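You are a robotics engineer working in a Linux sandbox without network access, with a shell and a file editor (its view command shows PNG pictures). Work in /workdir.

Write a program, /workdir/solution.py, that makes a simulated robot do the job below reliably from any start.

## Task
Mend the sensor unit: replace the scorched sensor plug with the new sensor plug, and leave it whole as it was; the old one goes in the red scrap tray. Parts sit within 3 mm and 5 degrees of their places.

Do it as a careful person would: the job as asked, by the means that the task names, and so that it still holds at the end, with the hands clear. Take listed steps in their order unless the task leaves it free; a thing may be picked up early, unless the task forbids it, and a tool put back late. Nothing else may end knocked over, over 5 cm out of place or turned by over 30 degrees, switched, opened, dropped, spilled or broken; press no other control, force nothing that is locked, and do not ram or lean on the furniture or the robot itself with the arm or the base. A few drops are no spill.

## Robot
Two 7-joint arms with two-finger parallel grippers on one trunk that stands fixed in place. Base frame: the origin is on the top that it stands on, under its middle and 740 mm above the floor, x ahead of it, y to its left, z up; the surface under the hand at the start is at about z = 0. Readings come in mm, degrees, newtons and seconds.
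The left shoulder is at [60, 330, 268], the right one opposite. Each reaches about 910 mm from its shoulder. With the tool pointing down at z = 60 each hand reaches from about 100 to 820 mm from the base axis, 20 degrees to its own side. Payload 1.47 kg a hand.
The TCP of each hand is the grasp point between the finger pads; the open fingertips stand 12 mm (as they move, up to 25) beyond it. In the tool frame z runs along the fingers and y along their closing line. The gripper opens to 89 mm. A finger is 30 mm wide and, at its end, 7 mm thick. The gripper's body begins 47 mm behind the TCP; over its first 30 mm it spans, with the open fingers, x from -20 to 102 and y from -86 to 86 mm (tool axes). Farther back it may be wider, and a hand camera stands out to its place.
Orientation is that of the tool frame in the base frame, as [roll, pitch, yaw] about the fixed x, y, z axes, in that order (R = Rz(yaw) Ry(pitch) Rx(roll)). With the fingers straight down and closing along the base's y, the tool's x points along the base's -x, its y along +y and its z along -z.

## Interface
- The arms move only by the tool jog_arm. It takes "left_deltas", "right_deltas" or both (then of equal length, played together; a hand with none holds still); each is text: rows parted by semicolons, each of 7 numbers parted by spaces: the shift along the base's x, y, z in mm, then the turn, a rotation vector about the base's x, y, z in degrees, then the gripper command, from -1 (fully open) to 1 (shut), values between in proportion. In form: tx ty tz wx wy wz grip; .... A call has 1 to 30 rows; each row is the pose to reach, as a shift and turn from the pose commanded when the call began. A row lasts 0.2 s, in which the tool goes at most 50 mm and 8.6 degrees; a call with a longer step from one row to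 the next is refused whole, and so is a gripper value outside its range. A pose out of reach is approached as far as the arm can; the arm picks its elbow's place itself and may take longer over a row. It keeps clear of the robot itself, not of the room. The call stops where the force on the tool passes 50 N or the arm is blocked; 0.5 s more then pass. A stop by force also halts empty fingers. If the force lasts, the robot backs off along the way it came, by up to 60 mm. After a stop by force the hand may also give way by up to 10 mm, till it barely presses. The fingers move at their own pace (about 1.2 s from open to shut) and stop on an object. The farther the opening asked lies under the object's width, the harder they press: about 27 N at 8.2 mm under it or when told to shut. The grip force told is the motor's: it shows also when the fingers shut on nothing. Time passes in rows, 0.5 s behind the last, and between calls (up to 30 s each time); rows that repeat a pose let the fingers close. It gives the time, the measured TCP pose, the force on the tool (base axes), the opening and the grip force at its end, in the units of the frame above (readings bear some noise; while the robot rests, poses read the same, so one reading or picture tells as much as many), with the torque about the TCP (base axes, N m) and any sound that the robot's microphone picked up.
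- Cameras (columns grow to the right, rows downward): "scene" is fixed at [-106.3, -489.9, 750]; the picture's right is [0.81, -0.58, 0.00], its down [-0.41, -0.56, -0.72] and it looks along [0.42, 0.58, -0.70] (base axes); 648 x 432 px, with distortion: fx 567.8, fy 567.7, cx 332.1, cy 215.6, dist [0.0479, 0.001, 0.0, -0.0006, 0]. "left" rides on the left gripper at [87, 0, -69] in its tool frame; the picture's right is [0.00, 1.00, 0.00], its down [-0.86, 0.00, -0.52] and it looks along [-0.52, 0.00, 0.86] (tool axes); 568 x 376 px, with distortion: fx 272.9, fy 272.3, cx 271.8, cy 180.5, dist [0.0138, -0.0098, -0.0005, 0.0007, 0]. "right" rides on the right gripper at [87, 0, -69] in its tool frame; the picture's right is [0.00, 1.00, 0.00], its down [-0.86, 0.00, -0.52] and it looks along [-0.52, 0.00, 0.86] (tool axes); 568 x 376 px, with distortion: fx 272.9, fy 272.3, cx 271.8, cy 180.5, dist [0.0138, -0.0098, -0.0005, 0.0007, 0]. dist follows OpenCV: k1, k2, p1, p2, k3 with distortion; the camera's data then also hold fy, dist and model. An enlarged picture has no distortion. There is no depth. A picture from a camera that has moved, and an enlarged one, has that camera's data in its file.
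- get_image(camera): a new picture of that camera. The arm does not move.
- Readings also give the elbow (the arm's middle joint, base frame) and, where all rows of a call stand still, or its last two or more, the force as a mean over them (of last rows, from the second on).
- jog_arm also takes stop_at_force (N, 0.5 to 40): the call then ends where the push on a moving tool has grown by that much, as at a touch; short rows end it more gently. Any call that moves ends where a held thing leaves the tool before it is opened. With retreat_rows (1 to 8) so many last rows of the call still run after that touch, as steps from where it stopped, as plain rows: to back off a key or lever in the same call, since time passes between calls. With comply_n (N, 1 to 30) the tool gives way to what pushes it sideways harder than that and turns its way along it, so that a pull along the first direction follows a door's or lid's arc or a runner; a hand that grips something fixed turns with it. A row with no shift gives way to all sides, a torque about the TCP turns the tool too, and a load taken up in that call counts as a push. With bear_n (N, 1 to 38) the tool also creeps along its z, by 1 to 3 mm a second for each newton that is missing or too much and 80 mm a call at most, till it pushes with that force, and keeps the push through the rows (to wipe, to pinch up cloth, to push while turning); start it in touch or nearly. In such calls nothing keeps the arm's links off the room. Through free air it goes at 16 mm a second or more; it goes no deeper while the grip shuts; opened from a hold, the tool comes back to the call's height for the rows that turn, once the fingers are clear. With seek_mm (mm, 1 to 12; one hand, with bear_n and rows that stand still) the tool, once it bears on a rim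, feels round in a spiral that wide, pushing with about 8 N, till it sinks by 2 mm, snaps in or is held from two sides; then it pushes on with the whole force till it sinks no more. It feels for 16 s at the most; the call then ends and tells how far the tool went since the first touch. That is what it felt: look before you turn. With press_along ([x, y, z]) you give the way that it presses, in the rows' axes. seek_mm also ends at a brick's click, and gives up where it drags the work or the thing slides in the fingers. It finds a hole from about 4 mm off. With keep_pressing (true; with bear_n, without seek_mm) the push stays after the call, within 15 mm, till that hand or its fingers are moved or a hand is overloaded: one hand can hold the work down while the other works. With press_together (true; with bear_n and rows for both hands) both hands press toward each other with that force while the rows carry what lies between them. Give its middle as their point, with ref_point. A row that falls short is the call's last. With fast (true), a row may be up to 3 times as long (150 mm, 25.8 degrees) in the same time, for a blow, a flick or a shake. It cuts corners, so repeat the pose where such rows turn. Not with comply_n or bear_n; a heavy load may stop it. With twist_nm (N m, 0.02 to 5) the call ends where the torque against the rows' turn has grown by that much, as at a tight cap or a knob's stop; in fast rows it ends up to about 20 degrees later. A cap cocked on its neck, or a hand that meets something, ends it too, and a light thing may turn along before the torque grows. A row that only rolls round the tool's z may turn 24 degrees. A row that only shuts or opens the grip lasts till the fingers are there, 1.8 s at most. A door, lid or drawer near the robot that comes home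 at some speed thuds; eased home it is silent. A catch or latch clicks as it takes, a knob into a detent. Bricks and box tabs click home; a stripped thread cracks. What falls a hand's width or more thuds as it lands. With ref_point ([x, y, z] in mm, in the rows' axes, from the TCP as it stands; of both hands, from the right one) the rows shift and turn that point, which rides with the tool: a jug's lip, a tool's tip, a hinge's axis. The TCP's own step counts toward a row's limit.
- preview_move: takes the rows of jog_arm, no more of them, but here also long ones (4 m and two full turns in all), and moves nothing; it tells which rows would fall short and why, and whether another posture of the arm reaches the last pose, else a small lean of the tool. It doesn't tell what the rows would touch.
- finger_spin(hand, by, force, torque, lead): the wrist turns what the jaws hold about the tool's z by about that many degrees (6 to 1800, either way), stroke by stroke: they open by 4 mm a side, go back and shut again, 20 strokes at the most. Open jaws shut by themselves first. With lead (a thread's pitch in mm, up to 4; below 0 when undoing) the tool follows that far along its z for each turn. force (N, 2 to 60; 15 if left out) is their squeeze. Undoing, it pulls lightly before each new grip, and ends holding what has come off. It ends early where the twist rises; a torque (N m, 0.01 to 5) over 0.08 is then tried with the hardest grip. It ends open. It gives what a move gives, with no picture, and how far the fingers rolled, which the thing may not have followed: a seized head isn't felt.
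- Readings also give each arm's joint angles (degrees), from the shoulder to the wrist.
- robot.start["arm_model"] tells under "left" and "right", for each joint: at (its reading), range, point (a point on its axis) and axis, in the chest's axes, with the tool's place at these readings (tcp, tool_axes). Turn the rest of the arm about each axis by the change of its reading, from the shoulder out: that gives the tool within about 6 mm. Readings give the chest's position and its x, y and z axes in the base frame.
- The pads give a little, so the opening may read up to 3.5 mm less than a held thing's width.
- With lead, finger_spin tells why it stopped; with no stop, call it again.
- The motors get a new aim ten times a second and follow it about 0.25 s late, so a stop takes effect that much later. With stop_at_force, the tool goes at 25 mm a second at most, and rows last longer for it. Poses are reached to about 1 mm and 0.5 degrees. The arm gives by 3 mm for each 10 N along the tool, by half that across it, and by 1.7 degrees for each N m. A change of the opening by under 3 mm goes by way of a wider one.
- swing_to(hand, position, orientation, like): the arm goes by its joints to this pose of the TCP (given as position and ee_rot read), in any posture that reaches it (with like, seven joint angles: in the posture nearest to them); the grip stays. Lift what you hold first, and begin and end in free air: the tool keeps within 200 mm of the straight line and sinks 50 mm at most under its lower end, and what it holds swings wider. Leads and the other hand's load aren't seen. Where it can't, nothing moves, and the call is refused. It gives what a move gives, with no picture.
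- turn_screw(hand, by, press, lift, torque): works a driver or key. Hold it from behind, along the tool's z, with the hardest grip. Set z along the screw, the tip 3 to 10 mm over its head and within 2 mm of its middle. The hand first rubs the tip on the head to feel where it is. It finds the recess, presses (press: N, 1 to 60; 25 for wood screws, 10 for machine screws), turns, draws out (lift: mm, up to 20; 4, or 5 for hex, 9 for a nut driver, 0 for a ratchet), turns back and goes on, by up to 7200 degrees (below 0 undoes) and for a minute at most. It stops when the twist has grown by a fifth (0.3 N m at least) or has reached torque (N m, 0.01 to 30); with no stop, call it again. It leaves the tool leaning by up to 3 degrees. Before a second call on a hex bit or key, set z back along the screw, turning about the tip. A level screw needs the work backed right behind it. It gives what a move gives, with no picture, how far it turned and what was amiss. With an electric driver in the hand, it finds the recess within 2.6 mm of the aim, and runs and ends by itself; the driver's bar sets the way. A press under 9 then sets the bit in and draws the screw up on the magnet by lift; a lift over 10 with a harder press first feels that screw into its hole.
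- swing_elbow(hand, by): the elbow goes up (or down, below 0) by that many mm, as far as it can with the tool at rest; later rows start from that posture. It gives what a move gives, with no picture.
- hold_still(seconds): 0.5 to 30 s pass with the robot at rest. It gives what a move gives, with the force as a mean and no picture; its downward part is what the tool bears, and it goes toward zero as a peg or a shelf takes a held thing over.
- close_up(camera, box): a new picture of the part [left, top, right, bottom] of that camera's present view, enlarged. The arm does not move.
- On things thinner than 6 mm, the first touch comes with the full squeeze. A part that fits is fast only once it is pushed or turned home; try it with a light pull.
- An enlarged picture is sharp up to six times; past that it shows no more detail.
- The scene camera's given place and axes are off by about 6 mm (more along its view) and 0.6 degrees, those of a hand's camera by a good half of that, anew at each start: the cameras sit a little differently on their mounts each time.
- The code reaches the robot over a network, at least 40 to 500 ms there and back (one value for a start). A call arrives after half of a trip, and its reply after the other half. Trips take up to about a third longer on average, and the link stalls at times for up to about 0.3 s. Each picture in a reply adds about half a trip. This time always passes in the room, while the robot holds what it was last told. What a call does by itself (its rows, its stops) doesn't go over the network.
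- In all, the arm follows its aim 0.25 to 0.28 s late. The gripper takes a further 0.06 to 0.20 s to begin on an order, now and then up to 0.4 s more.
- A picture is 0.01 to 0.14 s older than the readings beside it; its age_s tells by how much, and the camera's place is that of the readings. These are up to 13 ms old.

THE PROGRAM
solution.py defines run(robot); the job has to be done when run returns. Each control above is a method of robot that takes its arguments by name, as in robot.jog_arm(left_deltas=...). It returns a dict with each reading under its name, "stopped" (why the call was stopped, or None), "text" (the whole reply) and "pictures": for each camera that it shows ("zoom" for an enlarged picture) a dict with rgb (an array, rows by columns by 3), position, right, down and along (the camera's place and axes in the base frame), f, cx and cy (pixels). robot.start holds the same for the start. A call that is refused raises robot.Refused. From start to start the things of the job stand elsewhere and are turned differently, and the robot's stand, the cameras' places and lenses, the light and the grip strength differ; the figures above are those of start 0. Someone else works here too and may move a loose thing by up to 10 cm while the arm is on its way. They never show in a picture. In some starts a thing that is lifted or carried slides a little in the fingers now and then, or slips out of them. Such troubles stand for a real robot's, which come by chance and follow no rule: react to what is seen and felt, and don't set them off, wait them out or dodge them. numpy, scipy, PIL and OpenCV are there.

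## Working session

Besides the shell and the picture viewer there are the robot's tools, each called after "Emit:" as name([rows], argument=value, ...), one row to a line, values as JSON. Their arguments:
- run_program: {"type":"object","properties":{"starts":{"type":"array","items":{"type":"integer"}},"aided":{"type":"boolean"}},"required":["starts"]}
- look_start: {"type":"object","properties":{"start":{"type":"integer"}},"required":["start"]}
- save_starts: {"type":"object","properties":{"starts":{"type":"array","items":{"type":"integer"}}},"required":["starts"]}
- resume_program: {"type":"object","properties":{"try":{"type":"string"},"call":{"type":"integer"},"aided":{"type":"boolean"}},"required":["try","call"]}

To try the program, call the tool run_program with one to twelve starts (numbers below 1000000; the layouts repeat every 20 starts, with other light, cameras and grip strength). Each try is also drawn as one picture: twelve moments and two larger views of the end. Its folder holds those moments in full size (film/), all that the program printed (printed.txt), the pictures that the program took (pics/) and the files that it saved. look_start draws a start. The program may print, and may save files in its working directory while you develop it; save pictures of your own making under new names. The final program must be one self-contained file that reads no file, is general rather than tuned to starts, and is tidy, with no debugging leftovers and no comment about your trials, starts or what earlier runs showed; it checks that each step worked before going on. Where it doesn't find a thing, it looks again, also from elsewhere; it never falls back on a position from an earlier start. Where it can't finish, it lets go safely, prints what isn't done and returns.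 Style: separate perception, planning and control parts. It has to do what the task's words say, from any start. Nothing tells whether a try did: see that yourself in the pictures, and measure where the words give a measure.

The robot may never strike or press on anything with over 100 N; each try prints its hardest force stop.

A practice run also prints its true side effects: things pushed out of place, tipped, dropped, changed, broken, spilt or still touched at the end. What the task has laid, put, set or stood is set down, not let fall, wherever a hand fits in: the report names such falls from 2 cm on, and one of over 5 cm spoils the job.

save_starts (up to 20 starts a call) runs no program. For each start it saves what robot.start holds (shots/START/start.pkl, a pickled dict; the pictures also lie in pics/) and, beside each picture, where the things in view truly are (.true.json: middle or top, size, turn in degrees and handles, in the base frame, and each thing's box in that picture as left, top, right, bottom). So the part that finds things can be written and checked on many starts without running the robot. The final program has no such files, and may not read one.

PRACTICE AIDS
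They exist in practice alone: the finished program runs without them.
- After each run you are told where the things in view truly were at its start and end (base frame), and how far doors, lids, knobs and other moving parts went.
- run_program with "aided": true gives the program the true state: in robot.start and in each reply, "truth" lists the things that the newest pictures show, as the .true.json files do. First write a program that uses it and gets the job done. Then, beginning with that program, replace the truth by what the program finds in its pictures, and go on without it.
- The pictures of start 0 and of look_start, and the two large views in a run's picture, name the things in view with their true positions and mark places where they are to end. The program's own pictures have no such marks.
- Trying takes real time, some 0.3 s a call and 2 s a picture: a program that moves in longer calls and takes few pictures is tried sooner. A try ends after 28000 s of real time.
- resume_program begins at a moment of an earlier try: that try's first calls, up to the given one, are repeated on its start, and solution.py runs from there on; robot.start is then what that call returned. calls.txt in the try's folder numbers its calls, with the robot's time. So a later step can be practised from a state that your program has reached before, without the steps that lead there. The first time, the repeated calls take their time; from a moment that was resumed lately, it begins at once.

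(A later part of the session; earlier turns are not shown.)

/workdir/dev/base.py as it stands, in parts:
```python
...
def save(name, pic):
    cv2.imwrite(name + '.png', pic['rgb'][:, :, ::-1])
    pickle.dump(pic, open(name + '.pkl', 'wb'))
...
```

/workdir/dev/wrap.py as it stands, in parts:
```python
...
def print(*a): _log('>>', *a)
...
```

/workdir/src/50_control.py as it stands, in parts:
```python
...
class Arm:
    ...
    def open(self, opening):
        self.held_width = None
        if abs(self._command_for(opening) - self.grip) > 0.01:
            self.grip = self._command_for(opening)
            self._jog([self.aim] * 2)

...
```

```bash
cd /workdir && cat src/60_task.py
```

```text
# ======================================================================================
# The task
# ======================================================================================

class Unfinished(Exception):
    """The job cannot be taken further."""


class Worker:
    """Finds, picks up, carries and sets down parts with the left hand."""

    MOST_MISSES = 3         # after which a part's measured turn is no longer trusted

    def __init__(self, robot):
        self.arm = Arm(robot, "left")
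        self.eye = Eye(self.arm)
        self.scene = Scene()
        self.load = None        # the grip in which a part is held
        self.doubted = None     # the pose at which the last look before a grip missed its part
        self.misses = 0         # grips begun in vain since the last that held

    # ---- moving

    def route_to(self, goal, onward=(), most_rise=math.inf):
        """A clear route to the goal that the arm can follow, and go on from through onward; or None."""
        without = (self.load.part,) if self.load else ()
        if self.scene.hand_clearance(goal, self.arm.opening, without) < 0.0:
            return None
        for route in routes(self.scene, self.arm.aim, goal, self.arm.wrist, self.arm.opening, self.load, most_rise):
            if self.arm.reaches([*route, *onward]):
                return route
        return None

    def go_to(self, goal, onward=(), most_rise=math.inf):
        """Go to the goal if there is a way. True if the hand got there."""
        route = self.route_to(goal, onward, most_rise)
        if route is None:
            return False
        try:
            self.arm.follow(route)
        except Shortfall:
            return False
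        return True

    def rise_to(self, height):
        """Go straight up to that height, or as far as the arm can."""
        with contextlib.suppress(Shortfall):
            self.arm.follow([shift(z=max(height - self.arm.aim[2, 3], 0.0)) @ self.arm.aim])

    def untangle(self):
        """If the arm has worked itself into an awkward posture, swing it out of that, high over the table."""
        if self.arm.tangled and any(self.go_to(placed(turn(z=yaw) @ self.arm.aim, HIGH_POSE[:3, 3]))
                                    for yaw in (0, -60, 60)):
            self.arm.swing_to(HIGH_POSE)

    # ---- looking

    def sightings(self, part, view, height=0.0):
        """Where the view shows something of the part's colour."""
        spots = sightings(part, view, height + part.body.middle[2])
        return [spot for spot in spots if not self.scene.is_decoy(view.pose[:3, 3], spot)]

    def standing(self, part, views, height=0.0):
        """The rough pose of a part that stands upright, from the view that shows it best; or None."""
        pose, share = max((locate_standing(part, view, self.sightings(part, view, height)) for view in views),
                          key=lambda found: found[1])
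        return pose if share > LEAST_SHARE else None

    def close_views(self, part, point, wrist):
        """Enlarged views of the point from two open sides, or fewer if the camera cannot get there."""
        def eye(tool):
            return (tool @ self.eye.camera.mount)[:3, 3]

        def direction(tool):
            return (eye(tool) - point) / np.linalg.norm(eye(tool) - point)

        tools = [tool for tool in close_viewpoints(point, wrist) if self.scene.shows(part, point, eye(tool))]
        views = []
        for tool in sorted(tools, key=lambda tool: max(self.scene.hidden_share(part, point, eye(tool)), 0.05)):
            if all(slope(direction(tool) @ direction(view.tool)) > 22.0 for view in views) and self.go_to(tool):
                views.append(self.eye.close(point, part.size / 2 + 30.0))
                if len(views) == 2:
                    break
        return views

    def likely_spots(self, part):
        """Where to look for a part: where it was last, then wherever wide views show its colour."""
        last = part.centre(self.scene.poses[part])
        yield last
        for tool in wide_viewpoints(last):
            if self.go_to(tool):
                spots = sorted(self.sightings(part, self.eye.wide()), key=lambda spot: np.linalg.norm(spot - last))
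                yield from [spot for spot in spots[:3] if np.linalg.norm(spot - last) < 300.0]

    def look_at(self, part, spot, wrist):
        """The part's pose and its merit, from close views of the spot, which follow it if it lies aside."""
        self.untangle()
        for _ in range(3):
            views = self.close_views(part, spot, wrist)
            seen = pinpoint(part, views, spot) if len(views) == 2 else None
            if seen is None:
                break
            if np.linalg.norm((seen - spot)[:2]) < 20.0:
                return locate(part, views, seen, self.scene.poses[part])
            spot = seen
        return None, 0.0

    def find(self, part):
        """Measure where a loose part now is; while that is in doubt, look again from other sides."""
        tried, best, best_merit = [], None, LEAST_MERIT
        for spot in self.likely_spots(part):
            earlier = sum(np.linalg.norm(spot - other) < 30.0 for other in tried)
            if earlier >= 4:
                continue
            tried.append(spot)
            pose, fit = self.look_at(part, spot, wrist=(self.arm.wrist, -30.0, 60.0, -120.0)[earlier])
            if fit > best_merit:
                best, best_merit = pose, fit
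            if best_merit > SURE_MERIT or (best is not None and earlier == 3):
                break
        if best is None:
            raise Unfinished(f"the {part.name} is nowhere to be seen")
        self.scene.poses[part] = best

    def find_tray(self):
        """Measure where the tray now is. True if that is about where it was."""
        last = self.scene.poses[TRAY]
        for tool in itertools.chain([None], wide_viewpoints(last[:3, 3])):
            if tool is None or self.go_to(tool):
                view = self.eye.wide()
                pose = self.standing(TRAY, [view])
                if pose is not None and view.frames(apply(pose, TRAY.corners)).all():
                    self.scene.poses[TRAY] = pose
                    return TRAY.body.distance(apply(invert(last) @ pose, TRAY.corners)).max() < 12.0
        raise Unfinished("the scrap tray is nowhere to be seen")

    # ---- handling

    def plan_pick(self, grips):
        """The approach and route for the first grip that can be reached, passing over the likes of any that cannot."""
        missed = []
        others = (grip for grip in grips if all(angle_between(grip.tool, tool) > 12.0 for tool in missed))
        for approach in approaches(self.scene, others):
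            route = self.route_to(approach.start, [approach.goal])
            if route is not None:
                return approach, route
            missed.append(approach.grip.tool)
        return None, None

    def pick(self, grips):
        """Pick the part up with the first of the grips that can be reached. False if none can."""
        self.untangle()
        approach, route = self.plan_pick(grips)
        if approach is None:
            return False
        grip, part = approach.grip, approach.grip.part
        self.misses += 1
        self.arm.open(approach.opening)
        self.arm.follow(route)
        if not grip.rough:
            self.check_still_there(part)
        if self.arm.feel(approach.goal, force=6.0, step=3.0):
            raise Setback(f"the fingers met something on their way to the {part.name}")
        if not self.arm.shut(grip.is_hold):
            raise Setback(f"the fingers did not close on the {part.name}")
        off = apply(invert(approach.goal), self.arm.pose[:3, 3]) * (1, 0, 1)
        self.load = replace(grip, tool=grip.tool @ shift(*off), width=self.arm.opening if grip.rough else grip.width)
        self.misses, self.arm.latched = 0, False
        if self.arm.feel(shift(z=12.0) @ self.arm.aim, force=25.0, step=2.0):
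            self.release()
            raise Setback(f"the {part.name} does not come free")
        return True

    def check_still_there(self, part):
        """Take a last look before gripping, unless it was just that look that a new measurement has disproved."""
        pose, doubted, self.doubted = self.scene.poses[part], self.doubted, None
        if doubted is not None and distance_between(doubted, pose) < 2.0:
            return
        if not is_still_at(part, self.eye.close(part.centre(pose), part.size / 2 + 15.0), pose):
            self.doubted = pose
            raise Setback(f"the {part.name} is no longer where it was")

    def pick_fitting(self, part, seat=None):
        """Pick the part up by its ends, if it stands and there is room for that, also at the seat."""
        pose = self.scene.poses[part]
        if slope(pose[2, 2]) > 30.0 or self.misses >= self.MOST_MISSES:
            return False
        grips = [grip for grip in fitting_grips(part) if seat is None
                 or self.scene.hand_clearance(grip.tool_for(seat), grip.width, (*LOOSE_PARTS, UNIT)) >= 0.0]
        if self.pick(sorted(grips, key=lambda grip: abs(wrist_angle(grip.tool_for(pose)) + 60.0))):
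            return True
        self.scene.cramped.append(pose[:3, 3])
        return False

    def pick_to_move(self, part, upright):
        """Pick the part up in whatever way it can be set down again; failing that, with a rough grip."""
        pose = self.scene.poses[part]
        if self.misses < self.MOST_MISSES and self.pick(grips_to_move(part, pose, upright)):
            return
        self.misses = 0
        self.scene.poses[part] = shift(*part.centre(pose) - part.body.middle)
        if not self.pick(rough_grips(part)):
            raise Setback(f"there is no way to grip the {part.name}")

    def release(self):
        """Open the fingers and draw them back from the part."""
        grip, self.load = self.load, None
        self.scene.poses[grip.part] = grip.part_for(self.arm.pose)
        self.arm.open(min(grip.width + 16.0, FULL_OPENING))
        back = fingertip(self.arm.opening) - apply(invert(grip.tool), grip.part.corners)[:, 2].min() + 12.0
        self.arm.follow([self.arm.aim @ shift(z=-back)])

    def hover(self, spots, upright, height):
        """Carry the load, low if that can be, to that height over a spot; returns the pose to set it down in."""
        tools = itertools.islice(set_down_poses(self.scene, self.load, spots, self.arm.wrist, upright), 40)
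        for most_rise, tool in itertools.product((75.0, math.inf), tools):
            if self.go_to(shift(z=height) @ tool, [tool], most_rise):
                return tool
        raise Setback(f"there is no place to set the {self.load.part.name} down")

    def set_down(self, tool):
        """Lower the load till it touches, and let it go if that is at the height expected."""
        touched = (self.arm.feel(shift(z=20.0) @ tool, force=3.5, step=4.0)
                   or self.arm.feel(shift(z=-10.0) @ tool, force=3.5, step=1.5))
        if not touched or self.arm.pose[2, 3] > tool[2, 3] + 19.0:
            raise Setback(f"the {self.load.part.name} did not touch down where it should")
        self.release()

    def put_on_table(self):
        """Set the load down on a free spot, as nearly upright as its grip allows."""
        part = self.load.part
        self.set_down(self.hover(free_spots(self.scene, part, self.arm.pose[:3, 3]), True, 28.0))

    def recover(self):
        """After a setback: end with an empty hand, clear of everything. What has clicked home stays there."""
        if self.load is not None and self.arm.opening > 3.0 and not self.arm.latched:
            self.arm.held_width = self.arm.opening
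            try:
                self.arm.feel(shift(z=15.0) @ self.arm.aim, force=25.0, step=3.0)
                self.put_on_table()
                return
            except Setback:
                self.arm.held_width = None
                if self.load is not None and self.arm.opening > 3.0:
                    self.arm.feel(placed(self.arm.aim, (*self.arm.aim[:2, 3], 20.0)), force=3.5, step=2.0)
        if self.load is not None:
            part, pose = self.load.part, self.load.part_for(self.arm.pose)
            self.scene.poses[part] = shift(*part.centre(pose)[:2], self.scene.height_under(pose, part))
            self.load = None
        self.arm.open(min(max(self.arm.opening + 16.0, 40.0), FULL_OPENING))
        self.rise_to(150.0)


class Repair(Worker):
    """The job, step by step."""

    MOST_SETBACKS = 16      # in one step
    MOST_DELIVERIES = 6     # that go through and yet leave the step undone

    def __init__(self, robot):
        super().__init__(robot)
        self.idle_arm = Arm(robot, "right")
        self.seats = {}
        self.to_do = ["take the cover off", "put the scorched plug in the scrap tray",
                      "fit the new plug", "put the cover back"]

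    def do(self):
        self.persist(self.clear_the_hands)
        self.persist(self.survey)
        self.persist(self.measure_unit)
        self.persist(self.bring, COVER, self.is_aside, self.put_aside)
        self.persist(self.bring, OLD_PLUG, self.is_scrapped, self.scrap)
        self.persist(self.bring, NEW_PLUG, self.is_seated, self.fit)
        self.persist(self.bring, COVER, self.is_seated, self.fit)
        self.persist(self.rise_to, 260.0)

    def persist(self, step, *arguments):
        """Do a step, beginning it anew with an empty hand after each setback."""
        for setbacks in range(self.MOST_SETBACKS):
            try:
                if setbacks:
                    self.recover()
                return step(*arguments)
            except Setback as setback:
                print(f"Trying again: {setback}.")
        raise Unfinished("too many setbacks")

    def bring(self, part, is_done, deliver):
        """Deliver a part till a fresh look shows that it is where it belongs."""
        for deliveries in itertools.count():
            self.find(part)
            if is_done(part):
                print(f"Done: {self.to_do.pop(0)}.")
                return
            if deliveries == self.MOST_DELIVERIES:
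                raise Unfinished(f"the {part.name} did not get to its place")
            deliver(part)

    # ---- getting ready

    def clear_the_hands(self):
        """Lift both hands over all that stands on the table, and take the right one out of the way."""
        for arm in (self.arm, self.idle_arm):
            arm.follow([placed(arm.aim, (*arm.aim[:2, 3], 370.0))])
        self.idle_arm.follow([placed(self.idle_arm.aim, (250.0, -600.0, 380.0))])

    def survey(self):
        """Find the things from above, looking from more places while any is missing."""
        wanted = {COVER: COVER_SEAT_HEIGHT, TRAY: 0.0, NEW_PLUG: 0.0}
        missing = [part for part in wanted if part not in self.scene.poses]
        self.arm.open(4.0)
        for tools in [SURVEY_POSES] + [[tool] for tool in SPARE_SURVEY_POSES]:
            fresh = [self.eye.wide() for tool in tools if self.go_to(tool)]
            if not fresh:
                continue
            if not self.scene.overviews:
                self.eye.camera.balance(fresh)
                self.note(LEAFLET, locate_leaflet(fresh))
            self.scene.overviews += fresh
            for part in missing:
                self.note(part, self.standing(part, fresh, wanted[part]))
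            missing = [part for part in missing if part not in self.scene.poses]
            if not missing:
                return
        raise Unfinished("not found: " + ", ".join(part.name for part in missing))

    def note(self, part, pose):
        if pose is not None:
            self.scene.poses[part] = pose

    def measure_unit(self):
        """Measure the closed unit from all round, which also calibrates the camera."""
        guess = self.scene.poses[COVER]
        self.scene.poses[UNIT] = guess @ shift(z=-COVER_SEAT_HEIGHT)
        self.arm.open(FULL_OPENING)
        for order in (1, -1):
            views = [self.eye.close(COVER.centre(guess), 58.0) for group in calibration_viewpoints(guess)
                     if any(self.go_to(tool) for tool in group[::order])]
            seat = calibrate(self.eye.camera, views, guess) if len(views) >= 3 else None
            if seat is not None:
                self.seats[COVER] = self.scene.poses[COVER] = seat
                self.scene.poses[UNIT] = seat @ shift(z=-COVER_SEAT_HEIGHT)
                self.seats[NEW_PLUG] = self.scene.poses[OLD_PLUG] = self.scene.poses[UNIT] @ shift(z=PLUG_SEAT_HEIGHT)
                return
        raise Unfinished("the unit could not be measured")

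    # ---- the steps and their checks

    def put_aside(self, part):
        if not self.pick_fitting(part):
            self.pick_to_move(part, upright=True)
        self.put_on_table()

    def is_aside(self, part):
        pose = self.scene.poses[part]
        gap = self.scene.gaps(apply(pose, part.surface.points), (part, OLD_PLUG)).min()
        return part.bottom(pose) < 4.0 and gap > 20.0

    def scrap(self, part):
        if not self.pick_fitting(part):
            self.pick_to_move(part, upright=False)
        for _ in range(4):
            tool = self.hover([apply(self.scene.poses[TRAY], (0.0, 0.0, TRAY_FLOOR))], False, 65.0)
            above = self.arm.aim
            if self.find_tray() and distance_between(above, self.arm.aim) < 1.0:
                self.set_down(tool)
                return
        raise Setback("the scrap tray does not stay in its place")

    def is_scrapped(self, part):
        def outside():
            return TRAY_ROOM.distance(apply(invert(self.scene.poses[TRAY]), part.centre(self.scene.poses[part])))

        if outside() < 100.0:
            self.find_tray()
        return outside() == 0.0

    def fit(self, part):
        """Press the part home; or, if it cannot be gripped for that as it lies, stand it where it can."""
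        seat = self.seats[part]
        if not self.pick_fitting(part, seat):
            self.pick_to_move(part, upright=True)
            self.put_on_table()
            return
        clear, entry = (65.0, 14.0) if part is COVER else (22.0, 9.0)
        if not self.go_to(self.load.tool_for(seat @ shift(z=clear)), [self.load.tool_for(seat)]):
            raise Setback(f"there is no way to bring the {part.name} to its seat")
        for _ in range(3):
            self.measure_load()
            self.arm.follow([self.load.tool_for(seat @ shift(z=clear))])
            if not self.arm.feel(self.load.tool_for(seat @ shift(z=entry)), force=5.0, step=4.0):
                self.arm.feel(self.load.tool_for(seat @ shift(z=-4.0)), force=6.0, step=1.0)
                if not self.arm.latched:
                    self.arm.press_down(force=15.0, seek=3.0)
            if self.arm.latched:
                self.release()
                return
            self.arm.feel(shift(z=12.0) @ self.arm.aim, force=25.0, step=2.0)
            self.arm.follow([self.load.tool_for(seat @ shift(z=clear))])
        raise Setback(f"the {part.name} did not click home")

    def measure_load(self):
        """See how the part really sits between the fingers."""
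        grip, part = self.load, self.load.part
        expected = grip.part_for(self.arm.pose)
        middle = apply(expected, (0.0, 0.0, part.corners[:, 2].max() / 2))
        pose = locate_held(part, self.eye.close(middle, part.size / 2 + 8.0), expected)
        if pose is None or angle_between(pose, expected) > 12.0:
            raise Setback(f"the {part.name} does not sit well in the fingers")
        self.load = replace(grip, tool=invert(pose) @ self.arm.pose)

    def is_seated(self, part):
        pose, seat = self.scene.poses[part], self.seats[part]
        off = np.linalg.norm(part.centre(pose) - part.centre(seat))
        return self.arm.latched and off < 2.0 and angle_between(pose, seat) < 5.0


def run(robot):
    repair = Repair(robot)
    try:
        repair.do()
    except Unfinished as trouble:
        print(f"Stopped: {trouble}. Not done: {'; '.join(repair.to_do) or 'draw the hand clear'}.")
        try:
            repair.recover()
        except Setback as setback:
            print(f"The hand could not be drawn clear: {setback}.")
```

```bash
cd /workdir && sed -n '222,236p' runs/030_start52/calls.txt | cut -c1-700; echo ...; tail -n 6 runs/030_start52/calls.txt | cut -c1-700; ls runs/030_start52 runs/030_start52/film; cat dev/wrap.py; cat dev/e12.py
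```

```text
222 339.8 s jog_arm
223 341.1 s preview_move
224 347.6 s jog_arm
225 348.6 s hold_still
226 349.6 s jog_arm
227 353.4 s jog_arm
228 354.8 s jog_arm
229 356.0 s jog_arm
230 357.1 s hold_still
231 357.5 s preview_move
232 357.7 s preview_move
233 358.0 s preview_move
234 358.2 s preview_move
235 358.5 s preview_move
236 358.7 s preview_move
...
310 387.3 s preview_move
311 387.6 s preview_move
312 387.9 s preview_move
313 389.3 s jog_arm
314 391.5 s jog_arm
315 392.6 s hold_still
runs/030_start52:
01_survey.pkl
02_calib.pkl
03_locate.pkl
04_still.pkl
05_locate.pkl
06_locate.pkl
07_still.pkl
08_locate.pkl
09_standing.pkl
10_standing.pkl
11_still.pkl
12_locate.pkl
13_standing.pkl
14_still.pkl
15_standing.pkl
16_locate.pkl
17_standing.pkl
18_locate.pkl
19_still.pkl
20_locate.pkl
21_still.pkl
calls.txt
film
film.png
log.txt
pics
printed.txt
solution.py

runs/030_start52/film:
00_0s.png
01_19s.png
02_55s.png
03_77s.png
04_98s.png
05_122s.png
06_152s.png
07_184s.png
08_222s.png
09_272s.png
10_348s.png
11_393s.png


# ---------------- development wrapper (not part of the final program)
import pickle as _pickle, time as _time, builtins as _b, traceback as _tb
_S = {'truth': None, 't': 0.0, 'n': 0, 'calls': 0, 'pv': 0}
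_NAMES = {COVER: 'unit cover', NEW_PLUG: 'new sensor plug', OLD_PLUG: 'scorched sensor plug', TRAY: 'red scrap tray'}
def _log(*a):
    with open('log.txt', 'a') as f: f.write('%6.1f #%d ' % (_S['t'], _S['calls']) + ' '.join(map(str, a)) + '\n')
def print(*a): _log('>>', *a)
def _true(part):
    T = _S['truth']
    if not T: return None
    for t in T if isinstance(T, list) else T['things']:
        if t['name'] == _NAMES.get(part) and 'centre' in t: return t
def _desc(part, pose):
    if pose is None: return 'None'
    mid = {COVER: (0, 0, 26), TRAY: (0, 0, 15)}.get(part, (-1, 0, 19))
    c = apply(pose, mid); t = _true(part)
    s = '%s hd %.1f lean %.1f' % (np.round(c, 1), heading(pose), slope(pose[2, 2]))
    if t: s += ' | err %s yaw %.0f tilt %s' % (np.round(c - t['centre'], 1), wrap(heading(pose) - t['yaw'] - 90), t['tilt'])
    return s
def _dump(tag, **kw):
    _S['n'] += 1
    for v in kw.get('views', []): v._likeness = {}
    out = {k: v for k, v in kw.items() if k != 'views'}
    out['views'] = [dict(rgb=v.rgb.round().clip(0, 255).astype(np.uint8), f=v.focal[0], fy=v.focal[1], cx=v.centre[0], cy=v.centre[1], tool=v.tool, opening=v.opening, mount=v.camera.mount, told=v.camera.told_mount, cast=v.camera.cast, level=v.camera.table_brightness) for v in kw.get('views', [])]
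    out['truth'] = _S['truth']
    _pickle.dump(out, open('%02d_%s.pkl' % (_S['n'], tag), 'wb'))
    return _S['n']
class _Proxy:
    def __init__(s, r): s._r = r; s.start = r.start; s.Refused = r.Refused
    def __getattr__(s, n):
        f = getattr(s._r, n)
        def call(**kw):
            rep = f(**kw); _S['calls'] += 1
            if rep.get('truth'): _S['truth'] = rep['truth']
            if 't' in rep: _S['t'] = rep['t']
            if 'left_joint angles' in rep: _S.setdefault('j', []).append(rep['left_joint angles']); n == 'swing_to' and _log('   SWING None', _S['j'][-2], '->', rep['left_joint angles'], rep['left_elbow'], rep['left_position'], rep['stopped'])
            if n == 'preview_move':
                _S['pv'] += 1
                if 'every row is in reach' not in rep['text']: _log('   preview:', rep['text'][:110].replace('\n', ' '))
            else:
                extra = [l[:90] for l in rep['text'].split('\n') if l.startswith(('heard', 'stopped', 'the left', 'left hand out'))]
                if extra: _log('  ', n, {k: v for k, v in kw.items() if 'deltas' not in k and k != 'press_along'}, rep.get('left_position'), 'w', rep.get('left_grip_width'), 'F', rep.get('left_force'), extra)
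            return rep
        return call
def _spy(name, show):
    f = globals()[name]
    def g(*a, **k):
        t0 = _time.time(); r = f(*a, **k); show(r, _time.time() - t0, *a); return r
    globals()[name] = g
_spy('locate', lambda r, dt, part, views, point, exp: _log('locate', part.name[:8], _desc(part, r[0]), [round(share_of(part, [v], r[0]), 2) for v in views], 'm%.2f' % r[1], '' if r[1] > SURE_MERIT else 'None', _dump('locate', part=part.name, views=views, point=point, pose=r[0], expected=exp)))
_spy('locate_held', lambda r, dt, part, view, exp: _log('held', part.name[:8], _desc(part, r), r is not None and (round(share_of(part, [view], r), 2), np.round((invert(exp) @ r)[:3, 3], 1), round(angle_between(exp, r), 1)), _dump('held', part=part.name, views=[view], expected=exp, pose=r)))
_spy('is_still_at', lambda r, dt, part, view, pose: _log('still', r, round(share_of(part, [view], pose), 2), _dump('still', part=part.name, views=[view], pose=pose)))
_spy('calibrate', lambda r, dt, cam, views, guess: _log('calib', _desc(COVER, r), np.round((invert(cam.told_mount) @ cam.mount)[:3, 3], 1), len(views), '%.1fs' % dt, _dump('calib', views=views, guess=guess, pose=r)))
_spy('locate_leaflet', lambda r, dt, views: _log('leaflet', r is not None and np.round([*r[:2, 3], heading(r)]), '%.1fs' % dt, _dump('survey', views=views, pose=r)))
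_standing = Worker.standing
def _st(self, part, views, height=0.0):
    r = _standing(self, part, views, height)
    _log('standing', part.name[:8], _desc(part, r), r is not None and [round(share_of(part, [v], r), 2) for v in views], len(views) == 1 and _dump('standing', part=part.name, views=views, pose=r)); return r
Worker.standing = _st
_shut = Arm.shut
def _sh(self, width):
    r = _shut(self, width); _log('shut', 'ROUGH None' if width.__self__.rough else round(width.__self__.width, 1), self.opening, np.round(self.pose[:3, 3], 1), 'hd %.0f tilt %.0f' % (heading(self.pose), slope(-self.pose[2, 2]))); return r
Arm.shut = _sh
_take = Arm._take_pose_as_aim
def _tk(self):
    if not self.stopped: _log('SHORT None', np.round((self.pose - self.aim)[:3, 3], 1), np.round(rotation_between(self.aim, self.pose), 1), self.strained)
    _take(self)
Arm._take_pose_as_aim = _tk
_follow = Arm.follow
def _fl(self, poses):
    top = max(p[2, 3] for p in poses)
    if self.held_width and top > 185: _log('HIGH None', round(top), np.round(self.aim[:3, 3]), np.round(poses[-1][:3, 3]), 'hd %.0f -> %.0f' % (heading(self.aim), heading(poses[-1])))
    _follow(self, poses)
Arm.follow = _fl
_run = run
def run(robot):
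    t0 = _time.time()
    try: _run(_Proxy(robot))
    except Exception: _log(_tb.format_exc()); raise
    j = np.array(_S.get('j', [[0] * 7]))
    _log('END real %.0fs previews %d' % (_time.time() - t0, _S['pv']), 'j3', j[:, 2].min(), j[:, 2].max(), 'j7', j[:, 6].min(), j[:, 6].max())

# ---- experiment: drop the load at random points of a carry
_rng = {}
_follow2 = Arm.follow
def _drop(self, poses):
    if 'r' not in _rng:
        _rng['r'] = np.random.default_rng(int(abs(self.robot.start['left_position'][0] * 1000 + self.robot.start['pictures']['left']['rgb'].sum())) % 100000); _rng['n'] = 0
    r = _rng['r']
    if self.held_width and np.linalg.norm((poses[-1] - self.aim)[:2, 3]) > 40 and _rng['n'] < 4 and r.random() < (0.3 if self.held_width > 40 else 0.55):
        _rng['n'] += 1
        steps = subdivide([self.aim, *poses], 8.0, 4.0)
        near = [i for i, p in enumerate(steps) if 5 < np.linalg.norm((p - _rng['unit'])[:2, 3]) < 130]
        k = r.choice(near) if near and r.random() < 0.9 else r.integers(1, len(steps))
        _follow2(self, steps[:k + 1])
        w = self.held_width
        self.open(w + 8); self.grip = 1.0; self._jog([self.aim] * 2)
        _log('DROP None', w, np.round(self.pose[:3, 3]), 'rel unit', np.round((self.pose - _rng['unit'])[:2, 3]), 'opening', self.opening)
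        raise Slip('dropped')
    _follow2(self, poses)
Arm.follow = _drop
_mu = Repair.measure_unit
def _mu2(self):
    _mu(self); _rng['unit'] = self.scene.poses[UNIT]
Repair.measure_unit = _mu2
```

```bash
cd /workdir && cat src/40_planning.py
```

```text
# ======================================================================================
# Planning
# ======================================================================================

SHOULDER = np.array([60.0, 330.0])
HUB = (330.0, 60.0)             # a place over which the arm can always pass
HIGH_POSE = shift(330.0, 120.0, 450.0) @ DOWN
HIGHEST_TRAVEL = 420.0
TRAVEL_GAP = 8.0                # kept by the hand on its way, beyond its margins
LOAD_GAP = 15.0                 # kept by a carried part, which may slide down in the fingers
FITTING_HEIGHT = {COVER: 47.0, NEW_PLUG: 31.7, OLD_PLUG: 31.7}      # of the TCP over a part's foot
LOOSE_PARTS = (COVER, NEW_PLUG, OLD_PLUG)
MOST_LEAN = 26.0                # from which a part that is let go rocks back rather than topples
UNFIT = 1e4                     # the cost from which a way to set a part down is only a last resort
TILTS = np.arange(-62.5, 63.0, 2.5)
TILTED = np.array([turn(y=tilt) @ DOWN for tilt in TILTS])


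@dataclass(frozen=True, eq=False)
class Grip:
    """A way to hold a part: the tool's pose in the part's frame, the width and the area gripped."""
    part: Part
    tool: np.ndarray
    width: float
    area: float = math.inf
    rough: bool = False     # whether it takes the part however that is turned

    @property
    def openings(self):
        """With which the fingers may come to the part, widest first."""
        return [min(self.width + gap, FULL_OPENING) for gap in ((60.0, 45.0) if self.rough else (20.0, 12.0, 7.0))]

    def is_hold(self, opening):
        """Whether fingers that stop at this opening have the part."""
        return 3.5 < opening < self.part.size if self.rough else -3.5 < opening - self.width < 2.0

    def tool_for(self, part_pose):
        return part_pose @ self.tool

    def part_for(self, tool_pose):
        return tool_pose @ invert(self.tool)


@lru_cache(maxsize=None)
def hand_points(opening):
    """Points on the hand, in the tool frame, and the margin that each keeps from other things."""
    sizes = [(3, 1.0)] * 2 + [(5, 2.0)] * 2 + [(8, 5.0)] * 4 + [(15, 8.0)] * 3 + [(20, 12.0)]
    clouds = [np.vstack([box.patches(size)[0], box.corners])
              for box, (size, _) in zip(fingers(opening) + hand_body(opening), sizes)]
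    margins = [np.full(len(cloud), margin) for cloud, (_, margin) in zip(clouds, sizes)]
    return np.vstack(clouds), np.concatenate(margins)


class Scene:
    """Where the things were last seen."""

    def __init__(self):
        self.poses = {STAND: np.eye(4)}
        self.overviews = []
        self.cramped = []       # where a part stood and could not be gripped for fitting

    def solids(self, without=()):
        for part, pose in self.poses.items():
            if part not in without:
                yield invert(pose), part.solids or part.boxes

    def gaps(self, points, without=(), far=60.0):
        """How far each point is from the nearest thing, up to far."""
        gaps = np.full(len(points), far)
        for into_part, boxes in self.solids(without):
            local = apply(into_part, points)
            corners = np.vstack([box.corners for box in boxes])
            near = Box(corners.min(axis=0), corners.max(axis=0)).distance(local) < far
            for box in boxes if near.any() else ():
                gaps[near] = np.minimum(gaps[near], box.distance(local[near]))
        return gaps

    def clearance(self, points, without=()):
        """How far each point is from the table and the things on it."""
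        return np.minimum(self.gaps(points, without), points[:, 2])

    def hand_clearance(self, tool, opening, without=()):
        points, margins = hand_points(round(opening))
        wrist = self.clearance(apply(tool, WRIST_RING), (*without, STAND)).min() - WRIST_RADIUS
        return float((self.clearance(apply(tool, points), without) - margins).min(initial=wrist))

    def is_clear(self, tools, opening, load):
        """Whether the hand, and the part held by the grip load, can pass through these poses."""
        without = (load.part,) if load else ()
        for tool in tools:
            if self.hand_clearance(tool, opening, without) < TRAVEL_GAP:
                return False
            if load and self.clearance(apply(load.part_for(tool), load.part.surface.points), without).min() < LOAD_GAP:
                return False
        return True

    def height_under(self, pose, part):
        """The height of what lies under a part's body."""
        line = np.array([(*part.centre(pose)[:2], height) for height in range(60)])
        return float(line[self.gaps(line, (part,)) == 0.0, 2].max(initial=0.0))

    def hides(self, eye, points, without=()):
        """Whether something stands between the eye and each point."""
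        return np.any([box.hides(apply(into_part, eye), apply(into_part, points))
                       for into_part, boxes in self.solids(without) for box in boxes], axis=0)

    def shows(self, part, point, eye):
        """Whether the eye can see anything of a part at about that point."""
        return not self.hides(eye, point + 0.15 * (eye - point) + 12.0 * RING, (part,)).any()

    def hidden_share(self, part, point, eye):
        """How much the eye cannot see of the free room that a part at about that point may fill."""
        room = point + np.vstack([RING * radius for radius in (0.15, 0.3, 0.45)]) * part.size
        room[:, 2] = max(point[2] - part.body.middle[2], 0.0) + 4.0
        room = room[~self.hides(point, room, (part,))]
        return self.hides(eye, room, (part,)).sum() / max(len(room), 1)

    def is_decoy(self, eye, point):
        """Whether what is seen toward the point is only a drawing on the leaflet or the robot's stand."""
        return self.hides(eye, [point], without=set(self.poses) - {LEAFLET, STAND})[0]

    def is_bare(self, spot, radius):
        """Whether the overviews show nothing but table around the spot."""
        x, y = np.mgrid[-radius:radius + 1:4, -radius:radius + 1:4].reshape(2, -1)
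        points = np.column_stack([x + spot[0], y + spot[1], np.zeros(len(x))])[np.hypot(x, y) <= radius]
        bare = np.max([view.sample(view.likeness("table"), view.project(points)) for view in self.overviews], axis=0)
        return (bare > 0.0).mean() > 0.98


def bearing(point):
    """The direction in which a point lies from the shoulder."""
    return math.degrees(math.atan2(point[1] - SHOULDER[1], point[0] - SHOULDER[0]))


def wrist_angle(tool, near=-20.0):
    """About the angle of the wrist joint that holds the tool so; the joint cannot turn all round."""
    return near + wrap(heading(tool) - bearing(tool[:3, 3]) - 180.0 - near)


def headings_at(point, wrist):
    """Headings that the tool can take over the point, those nearest to that wrist angle first."""
    first = min(max(wrist, -140.0), 120.0)
    angles = [first + offset for offset in sorted(range(-315, 316, 45), key=abs)]
    return [angle + bearing(point) + 180.0 for angle in angles if -185.0 < angle < 150.0]


def crossing(start, goal, swing, via=()):
    """Poses from start to goal that turn about the vertical by swing and pass over the via points."""
    places = [start[:3, 3], *[np.array([*point, start[2, 3]]) for point in via], goal[:3, 3]]
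    marks = np.linspace(0.0, 1.0, len(places))
    unswung = turn(z=-swing) @ goal
    count = max(math.ceil(abs(swing) / 60.0), 1) * (len(places) - 1)
    return [placed(turn(z=swing * share) @ between(start, unswung, share),
                   [np.interp(share, marks, column) for column in np.transpose(places)])
            for share in np.linspace(0.0, 1.0, count + 1)]


def routes(scene, start, goal, wrist, opening, load, most_rise):
    """Clear ways from start to goal, simplest first: straight, or up by no more than most_rise, across and down."""
    swing = wrist_angle(goal) + bearing(goal[:3, 3]) - wrist_angle(start, wrist) - bearing(start[:3, 3])
    lowest = max(start[2, 3], goal[2, 3])
    heights = [lowest + rise for rise in (0, 12, 25, 40, 55, 75, 100, 140, 200, 280, 360)
               if rise == 0 or rise <= min(most_rise, HIGHEST_TRAVEL - lowest)]
    for via in ((), (HUB,)):
        ends = [(start, goal)] * (not via) + [
            (placed(start, (*start[:2, 3], height)), placed(goal, (*goal[:2, 3], height))) for height in heights]
        for first, last in ends:
            across = crossing(first, last, swing, via)
            if scene.is_clear([first, *subdivide(across, 15.0, 10.0)], opening, load):
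                yield [*across, goal]
                break


def fitting_grips(part):
    """The grips from above on a part's two ends, with which it can be pressed home."""
    width = part.body.high[1] - part.body.low[1]
    return [Grip(part, shift(z=FITTING_HEIGHT[part]) @ turn(z=yaw) @ DOWN, width) for yaw in (0, 180)]


def other_grips(part, pose, steepest=50.0):
    """All firm grips on a part as it lies that come from no more than steepest off the vertical."""
    surface, grips = part.surface, []
    closings = [turn(z=yaw) for yaw in (0, 90, 180, 270)] + [turn(x=90), turn(x=-90)]
    for closing, slant in itertools.product(closings, range(0, 360, 5)):
        axes = shift(*part.body.middle) @ closing @ turn(y=slant)
        if slope(-(pose @ axes)[2, 2]) > steepest:
            continue
        x, y, z = apply(invert(axes), surface.points).T
        sideways = surface.normals @ axes[:3, 1]
        nearest = apply(invert(axes), part.body.corners)[:, 2].min()
        for aside, depth in itertools.product(np.arange(-6, 7) * part.grain, np.arange(5, 12) * 0.5 * part.grain):
            covered = (np.abs(x - aside) < FINGER_WIDTH / 2) & (z < nearest + depth)
            if not covered.any():
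                continue
            low, high = y[covered].min(), y[covered].max()
            covered &= z < nearest + depth - ROUNDED_TIP
            area = min(surface.areas[covered & (y < low + 0.5) & (sideways < -0.9)].sum(),
                       surface.areas[covered & (y > high - 0.5) & (sideways > 0.9)].sum())
            if area > 7 * part.grain ** 2 and high - low > 8.0:
                tool = axes @ shift(aside, (low + high) / 2, nearest + depth - fingertip(high - low))
                grips.append(Grip(part, tool, high - low, area))
    return grips


def rough_grips(part):
    """Wide grips from straight above round the middle of a part's body, deepest and most central first."""
    width = float(np.ptp(part.body.corners, axis=0).min())
    places = itertools.product(part.body.middle[2] + np.arange(-4.5, 4.0, 2.5), range(-12, 13, 4))
    return [Grip(part, turn(z=yaw) @ shift(aside, 0.0, height + fingertip(width)) @ DOWN, width, rough=True)
            for height, aside in sorted(places, key=lambda place: place[0] + 0.4 * abs(place[1]))
            for yaw in range(0, 360, 15)]


@lru_cache(maxsize=None)
def hand_depths(opening):
    """How far the hand, with its margins, reaches below the TCP in each of the TILTED poses."""
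    points, margins = hand_points(opening)
    return (margins - TILTED[:, 2, :3] @ points.T).max(axis=1)


def setting(grip, upright):
    """The cost and the tool pose of the best way to set the gripped part down at the origin.

    The part may lean a little, since it then rocks onto its lowest face. With upright, the fewer
    quarter turns that face is from its foot, the better.
    """
    poses = grip.part_for(TILTED)
    ups = poses[:, 2, :3]
    depths = -(ups @ grip.part.corners.T).min(axis=1) - poses[:, 2, 3]
    leans = np.degrees(np.arccos(np.minimum(np.abs(ups).max(axis=1), 1.0)))
    quarters = np.where(np.abs(ups).argmax(axis=1) < 2, 1, 1 - np.sign(ups[:, 2]))
    heights = np.maximum(depths, hand_depths(round(grip.width)) + 1.0)
    costs = 300.0 * quarters * upright + 0.4 * np.abs(TILTS) + leans + 0.04 * leans ** 2
    costs += UNFIT * ((leans > MOST_LEAN) * 10.0 + (heights > depths) + heights - depths)
    best = costs.argmin()
    return costs[best], shift(*-grip.part.centre(poses[best])[:2], heights[best]) @ TILTED[best]


def grips_to_move(part, pose, upright):
    """Grips with which to carry a part off and set it down, best first."""
    def cost(grip):
        weak = max(0.0, 1.0 - grip.area / (32 * part.grain ** 2))
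        off_centre = abs(grip.part.centre(invert(grip.tool))[0])
        return setting(grip, upright)[0] + 0.5 * slope(-grip.tool_for(pose)[2, 2]) + 100.0 * weak + 0.3 * off_centre

    costs = {grip: cost(grip) for grip in other_grips(part, pose)}
    return sorted((grip for grip in costs if costs[grip] < UNFIT), key=costs.get)


@dataclass(frozen=True, eq=False)
class Approach:
    """How the open hand comes to a grip: from start along its axis to goal."""
    grip: Grip
    opening: float
    start: np.ndarray
    goal: np.ndarray


def approaches(scene, grips):
    """For each of the grips that there is room for, the approach to it."""
    for grip in grips:
        part = grip.part
        goal = grip.tool_for(scene.poses[part])
        if slope(-goal[2, 2]) > 50.0 or scene.hand_clearance(goal, grip.width, (part,)) < 0.0:
            continue
        for opening in grip.openings:
            back = fingertip(opening) - apply(invert(grip.tool), part.corners)[:, 2].min() + 12.0
            start = goal @ shift(z=-back)
            closing = [(goal, width) for width in np.arange(opening, grip.width, -14.0)]
            coming = [(tool, opening) for tool in subdivide([goal, start], 8.0, 90.0)]
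            if all(scene.hand_clearance(tool, width, (part,)) >= 0.0 for tool, width in closing + coming):
                yield Approach(grip, opening, start, goal)
                break


def free_spots(scene, part, near):
    """Places on the bare table where a part can stand and be picked up again, best first."""
    radius = part.size / 2 + 15.0
    spots = np.array(list(itertools.product(range(160, 541, 20), range(-340, 521, 20), [5.0])))
    from_shoulder = np.linalg.norm(spots[:, :2] - SHOULDER, axis=1)
    spots = spots[(from_shoulder > 240) & (from_shoulder < 640) & (np.linalg.norm(spots, axis=1) > 190)]
    spots = spots[scene.gaps(spots, (part,), far=200.0) > radius + 20.0]
    costs = np.linalg.norm(spots[:, :2] - near[:2], axis=1)
    for other in LOOSE_PARTS:
        if other is not part and other in scene.poses:
            costs += 3.0 * np.maximum(150.0 - np.linalg.norm(spots[:, :2] - scene.poses[other][:2, 3], axis=1), 0.0)
    taken = list(scene.cramped)
    for spot in spots[np.argsort(costs)]:
        if all(np.linalg.norm((spot - other)[:2]) > 50.0 for other in taken) and scene.is_bare(spot, radius):
            taken.append(spot)
            yield np.array([*spot[:2], 0.0])


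def set_down_poses(scene, grip, spots, wrist, upright):
    """Tool poses, best first, in which the gripped part rests at one of the spots with room for the hand."""
    tool, opening = setting(grip, upright)[1], min(grip.width + 16.0, FULL_OPENING)
    if slope(-tool[2, 2]) > 20.0:       # the arm bends best with tilted fingers pointing back toward it
        wrist = -125.0
    for spot in spots:
        for yaw in headings_at(spot, wrist):
            pose = shift(*spot) @ turn(z=yaw) @ tool
            if scene.hand_clearance(pose, opening, (grip.part,)) >= 0.0:
                yield pose


def close_viewpoints(point, wrist):
    """Tool poses that give the camera a slanted, and so glare-free, close view of the point."""
    for height, yaw, aside in itertools.product((115.0, 180.0), headings_at(point, wrist), (-55.0, 55.0)):
        yield shift(*point) @ turn(z=yaw) @ shift(0.0, aside, height) @ DOWN


def wide_viewpoints(point):
    """Tool poses from which the camera sees the table around the point, from different sides."""
    for yaw, aside in ((0, 130), (0, -130), (90, 0), (170, 0), (45, 0), (0, 0)):
        yield shift(*point[:2], 270.0) @ turn(z=yaw) @ shift(y=aside) @ DOWN
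    yield from SURVEY_POSES + SPARE_SURVEY_POSES


SURVEY_POSES = [shift(320, y, 400) @ turn(y=22) @ DOWN for y in (270, 70, -130)]
SPARE_SURVEY_POSES = [shift(x, y, z) @ turn(z=yaw) @ turn(y=tilt) @ DOWN for x, y, z, yaw, tilt in (
    (300, -60, 350, 0, 0), (450, 130, 400, 0, 15), (380, 430, 380, 0, 15), (330, 100, 380, 90, 15),
    (380, -330, 400, 0, 22))]


def calibration_viewpoints(cover):
    """Groups of tool poses round the seated cover; one pose of each group is needed."""
    centre = cover[:3, 3]
    yield [shift(*centre) @ shift(30, aside, 170) @ DOWN for aside in (50, -50)]
    for yaws in ((90, 70, 110), (170, 150, 190), (0, 20, -15)):
        yield [shift(*centre) @ turn(z=yaw) @ shift(z=height) @ DOWN for height in (102, 140) for yaw in yaws]
```

```bash
cd /workdir && python -c "
from PIL import Image
a=[Image.open('runs/030_start52/film/'+n) for n in ('10_348s.png','11_393s.png')]
print(a[0].size)
w,h=a[0].size
o=Image.new('RGB',(2*w,h)); o.paste(a[0],(0,0)); o.paste(a[1],(w,0)); o.save('tmp/a.png')
"; grep -n -B12 -A3 "no way to bring" runs/030_start40/log.txt | cut -c1-200
```

```text
(640, 400)
51- 446.7 #253    preview: left hand would fall short: row 1, 2, 3 (row 1: joint 5, 6 at its end (1 is at the shoulder); short by 229.0 m
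52- 465.2 #264 locate new sens [342.9 241.6  19.2] hd -141.8 lean 0.0 | err [-0.1 -0.4  0.2] yaw 1 tilt 0 [0.93, 0.91] m1.75  22
53- 465.2 #265    preview: left hand would fall short: row 1 (row 1: joint 6, 7 at its end (1 is at the shoulder); short by 155.0 mm and 
54- 465.2 #266    preview: left hand would fall short: row 1, 2, 3 (row 1: joint 6, 7 at its end (1 is at the shoulder); short by 117.0 m
55- 465.2 #267    preview: left hand would fall short: row 1 (row 1: joint 6 at its end (1 is at the shoulder); short by 42.0 mm and 7.0 
56- 465.2 #268    preview: left hand would fall short: row 1, 2, 3 (row 1: joint 6, 7 at its end (1 is at the shoulder); short by 117.0 m
57- 465.2 #269    preview: left hand would fall short: row 1, 2 (row 1: joint 6, 7 at its end (1 is at the shoulder); short by 78.0 mm an
58- 465.2 #270    preview: left hand would fall short: row 1, 2, 3, 4, 5 (row 1: joint 6, 7 at its end (1 is at the shoulder); short by 1
59- 482.0 #275 still True 0.98 23
60- 488.5 #277 shut 24 24.0 [342.5 241.2  31.9] hd 38 tilt 0
61- 490.5 #279    preview: left hand would fall short: row 4, 5 (row 4: the arm would meet the robot's body; short by 26.0 mm and 12.0 de
62- 490.5 #280    preview: left hand would fall short: row 7, 8 (row 7: the arm would meet the robot's body; short by 35.0 mm and 15.0 de
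63: 490.5 #280 >> Trying again: there is no way to bring the new sensor plug to its seat.
64- 506.7 #286    jog_arm {'stop_at_force': 3.5} [339.1, 239.7, 32.1] w 24.0 F [0.2, -1.1, -0.3] ['stopped in row 15 (left hand): the force on the tool changed by as much as was asked; the ']
65- 511.4 #290    preview: left hand would fall short: row 1 (row 1: joint 6, 7 at its end (1 is at the shoulder); short by 84.0 mm and 0
66- 511.4 #291    preview: left hand would fall short: row 1, 2, 3 (row 1: joint 6, 7 at its end (1 is at the shoulder); short by 40.0 mm
--
76- 520.6 #305    preview: left hand would fall short: row 1, 2, 3 (row 1: joint 6, 7 at its end (1 is at the shoulder); short by 179.0 m
77- 526.0 #309 locate new sens [338.7 239.7  19. ] hd -2.7 lean 0.0 | err [ 0.7 -0.3  0. ] yaw -1 tilt 0 [0.85, 0.97] m1.72  24
78- 526.0 #310    preview: left hand would fall short: row 1 (row 1: joint 6, 7 at its end (1 is at the shoulder); short by 132.0 mm and 
79- 526.0 #311    preview: left hand would fall short: row 1, 2, 3 (row 1: joint 6, 7 at its end (1 is at the shoulder); short by 99.0 mm
80- 526.0 #312    preview: left hand would fall short: row 1 (row 1: joint 6 at its end (1 is at the shoulder); short by 42.0 mm and 7.0 
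81- 526.0 #313    preview: left hand would fall short: row 1, 2, 3 (row 1: joint 6, 7 at its end (1 is at the shoulder); short by 99.0 mm
82- 526.0 #314    preview: left hand would fall short: row 1 (row 1: joint 6, 7 at its end (1 is at the shoulder); short by 228.0 mm and 
83- 526.0 #315    preview: left hand would fall short: row 1, 2, 3 (row 1: joint 6, 7 at its end (1 is at the shoulder); short by 99.0 mm
84- 538.7 #320 still True 0.98 25
85- 545.1 #322 shut 24 24.1 [340.2 239.6  31.6] hd 177 tilt 0
86- 547.2 #324    preview: left hand would fall short: row 2, 3 (row 2: the arm would meet the robot's body; short by 79.0 mm and 0.0 deg
87- 547.2 #325    preview: left hand would fall short: row 3, 4, 5 (row 3: the arm would meet the robot's body; short by 87.0 mm and 1.0 
88: 547.2 #325 >> Trying again: there is no way to bring the new sensor plug to its seat.
89- 550.2 #327    preview: left hand would fall short: row 2, 3 (row 2: joint 6, 7 at its end (1 is at the shoulder); short by 1.0 mm and
90- 550.2 #328    preview: left hand would fall short: row 3, 4, 5, 6, 7 (row 3: joint 6, 7 at its end (1 is at the shoulder); short by 6
91- 561.8 #333    jog_arm {'stop_at_force': 3.5} [338.8, 240.5, 52.8] w 24.1 F [1.1, -0.5, -0.1] ['left hand out of reach, approached as far as the arm can: row 2 (row 2: joint 6, 7 at its ']
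```

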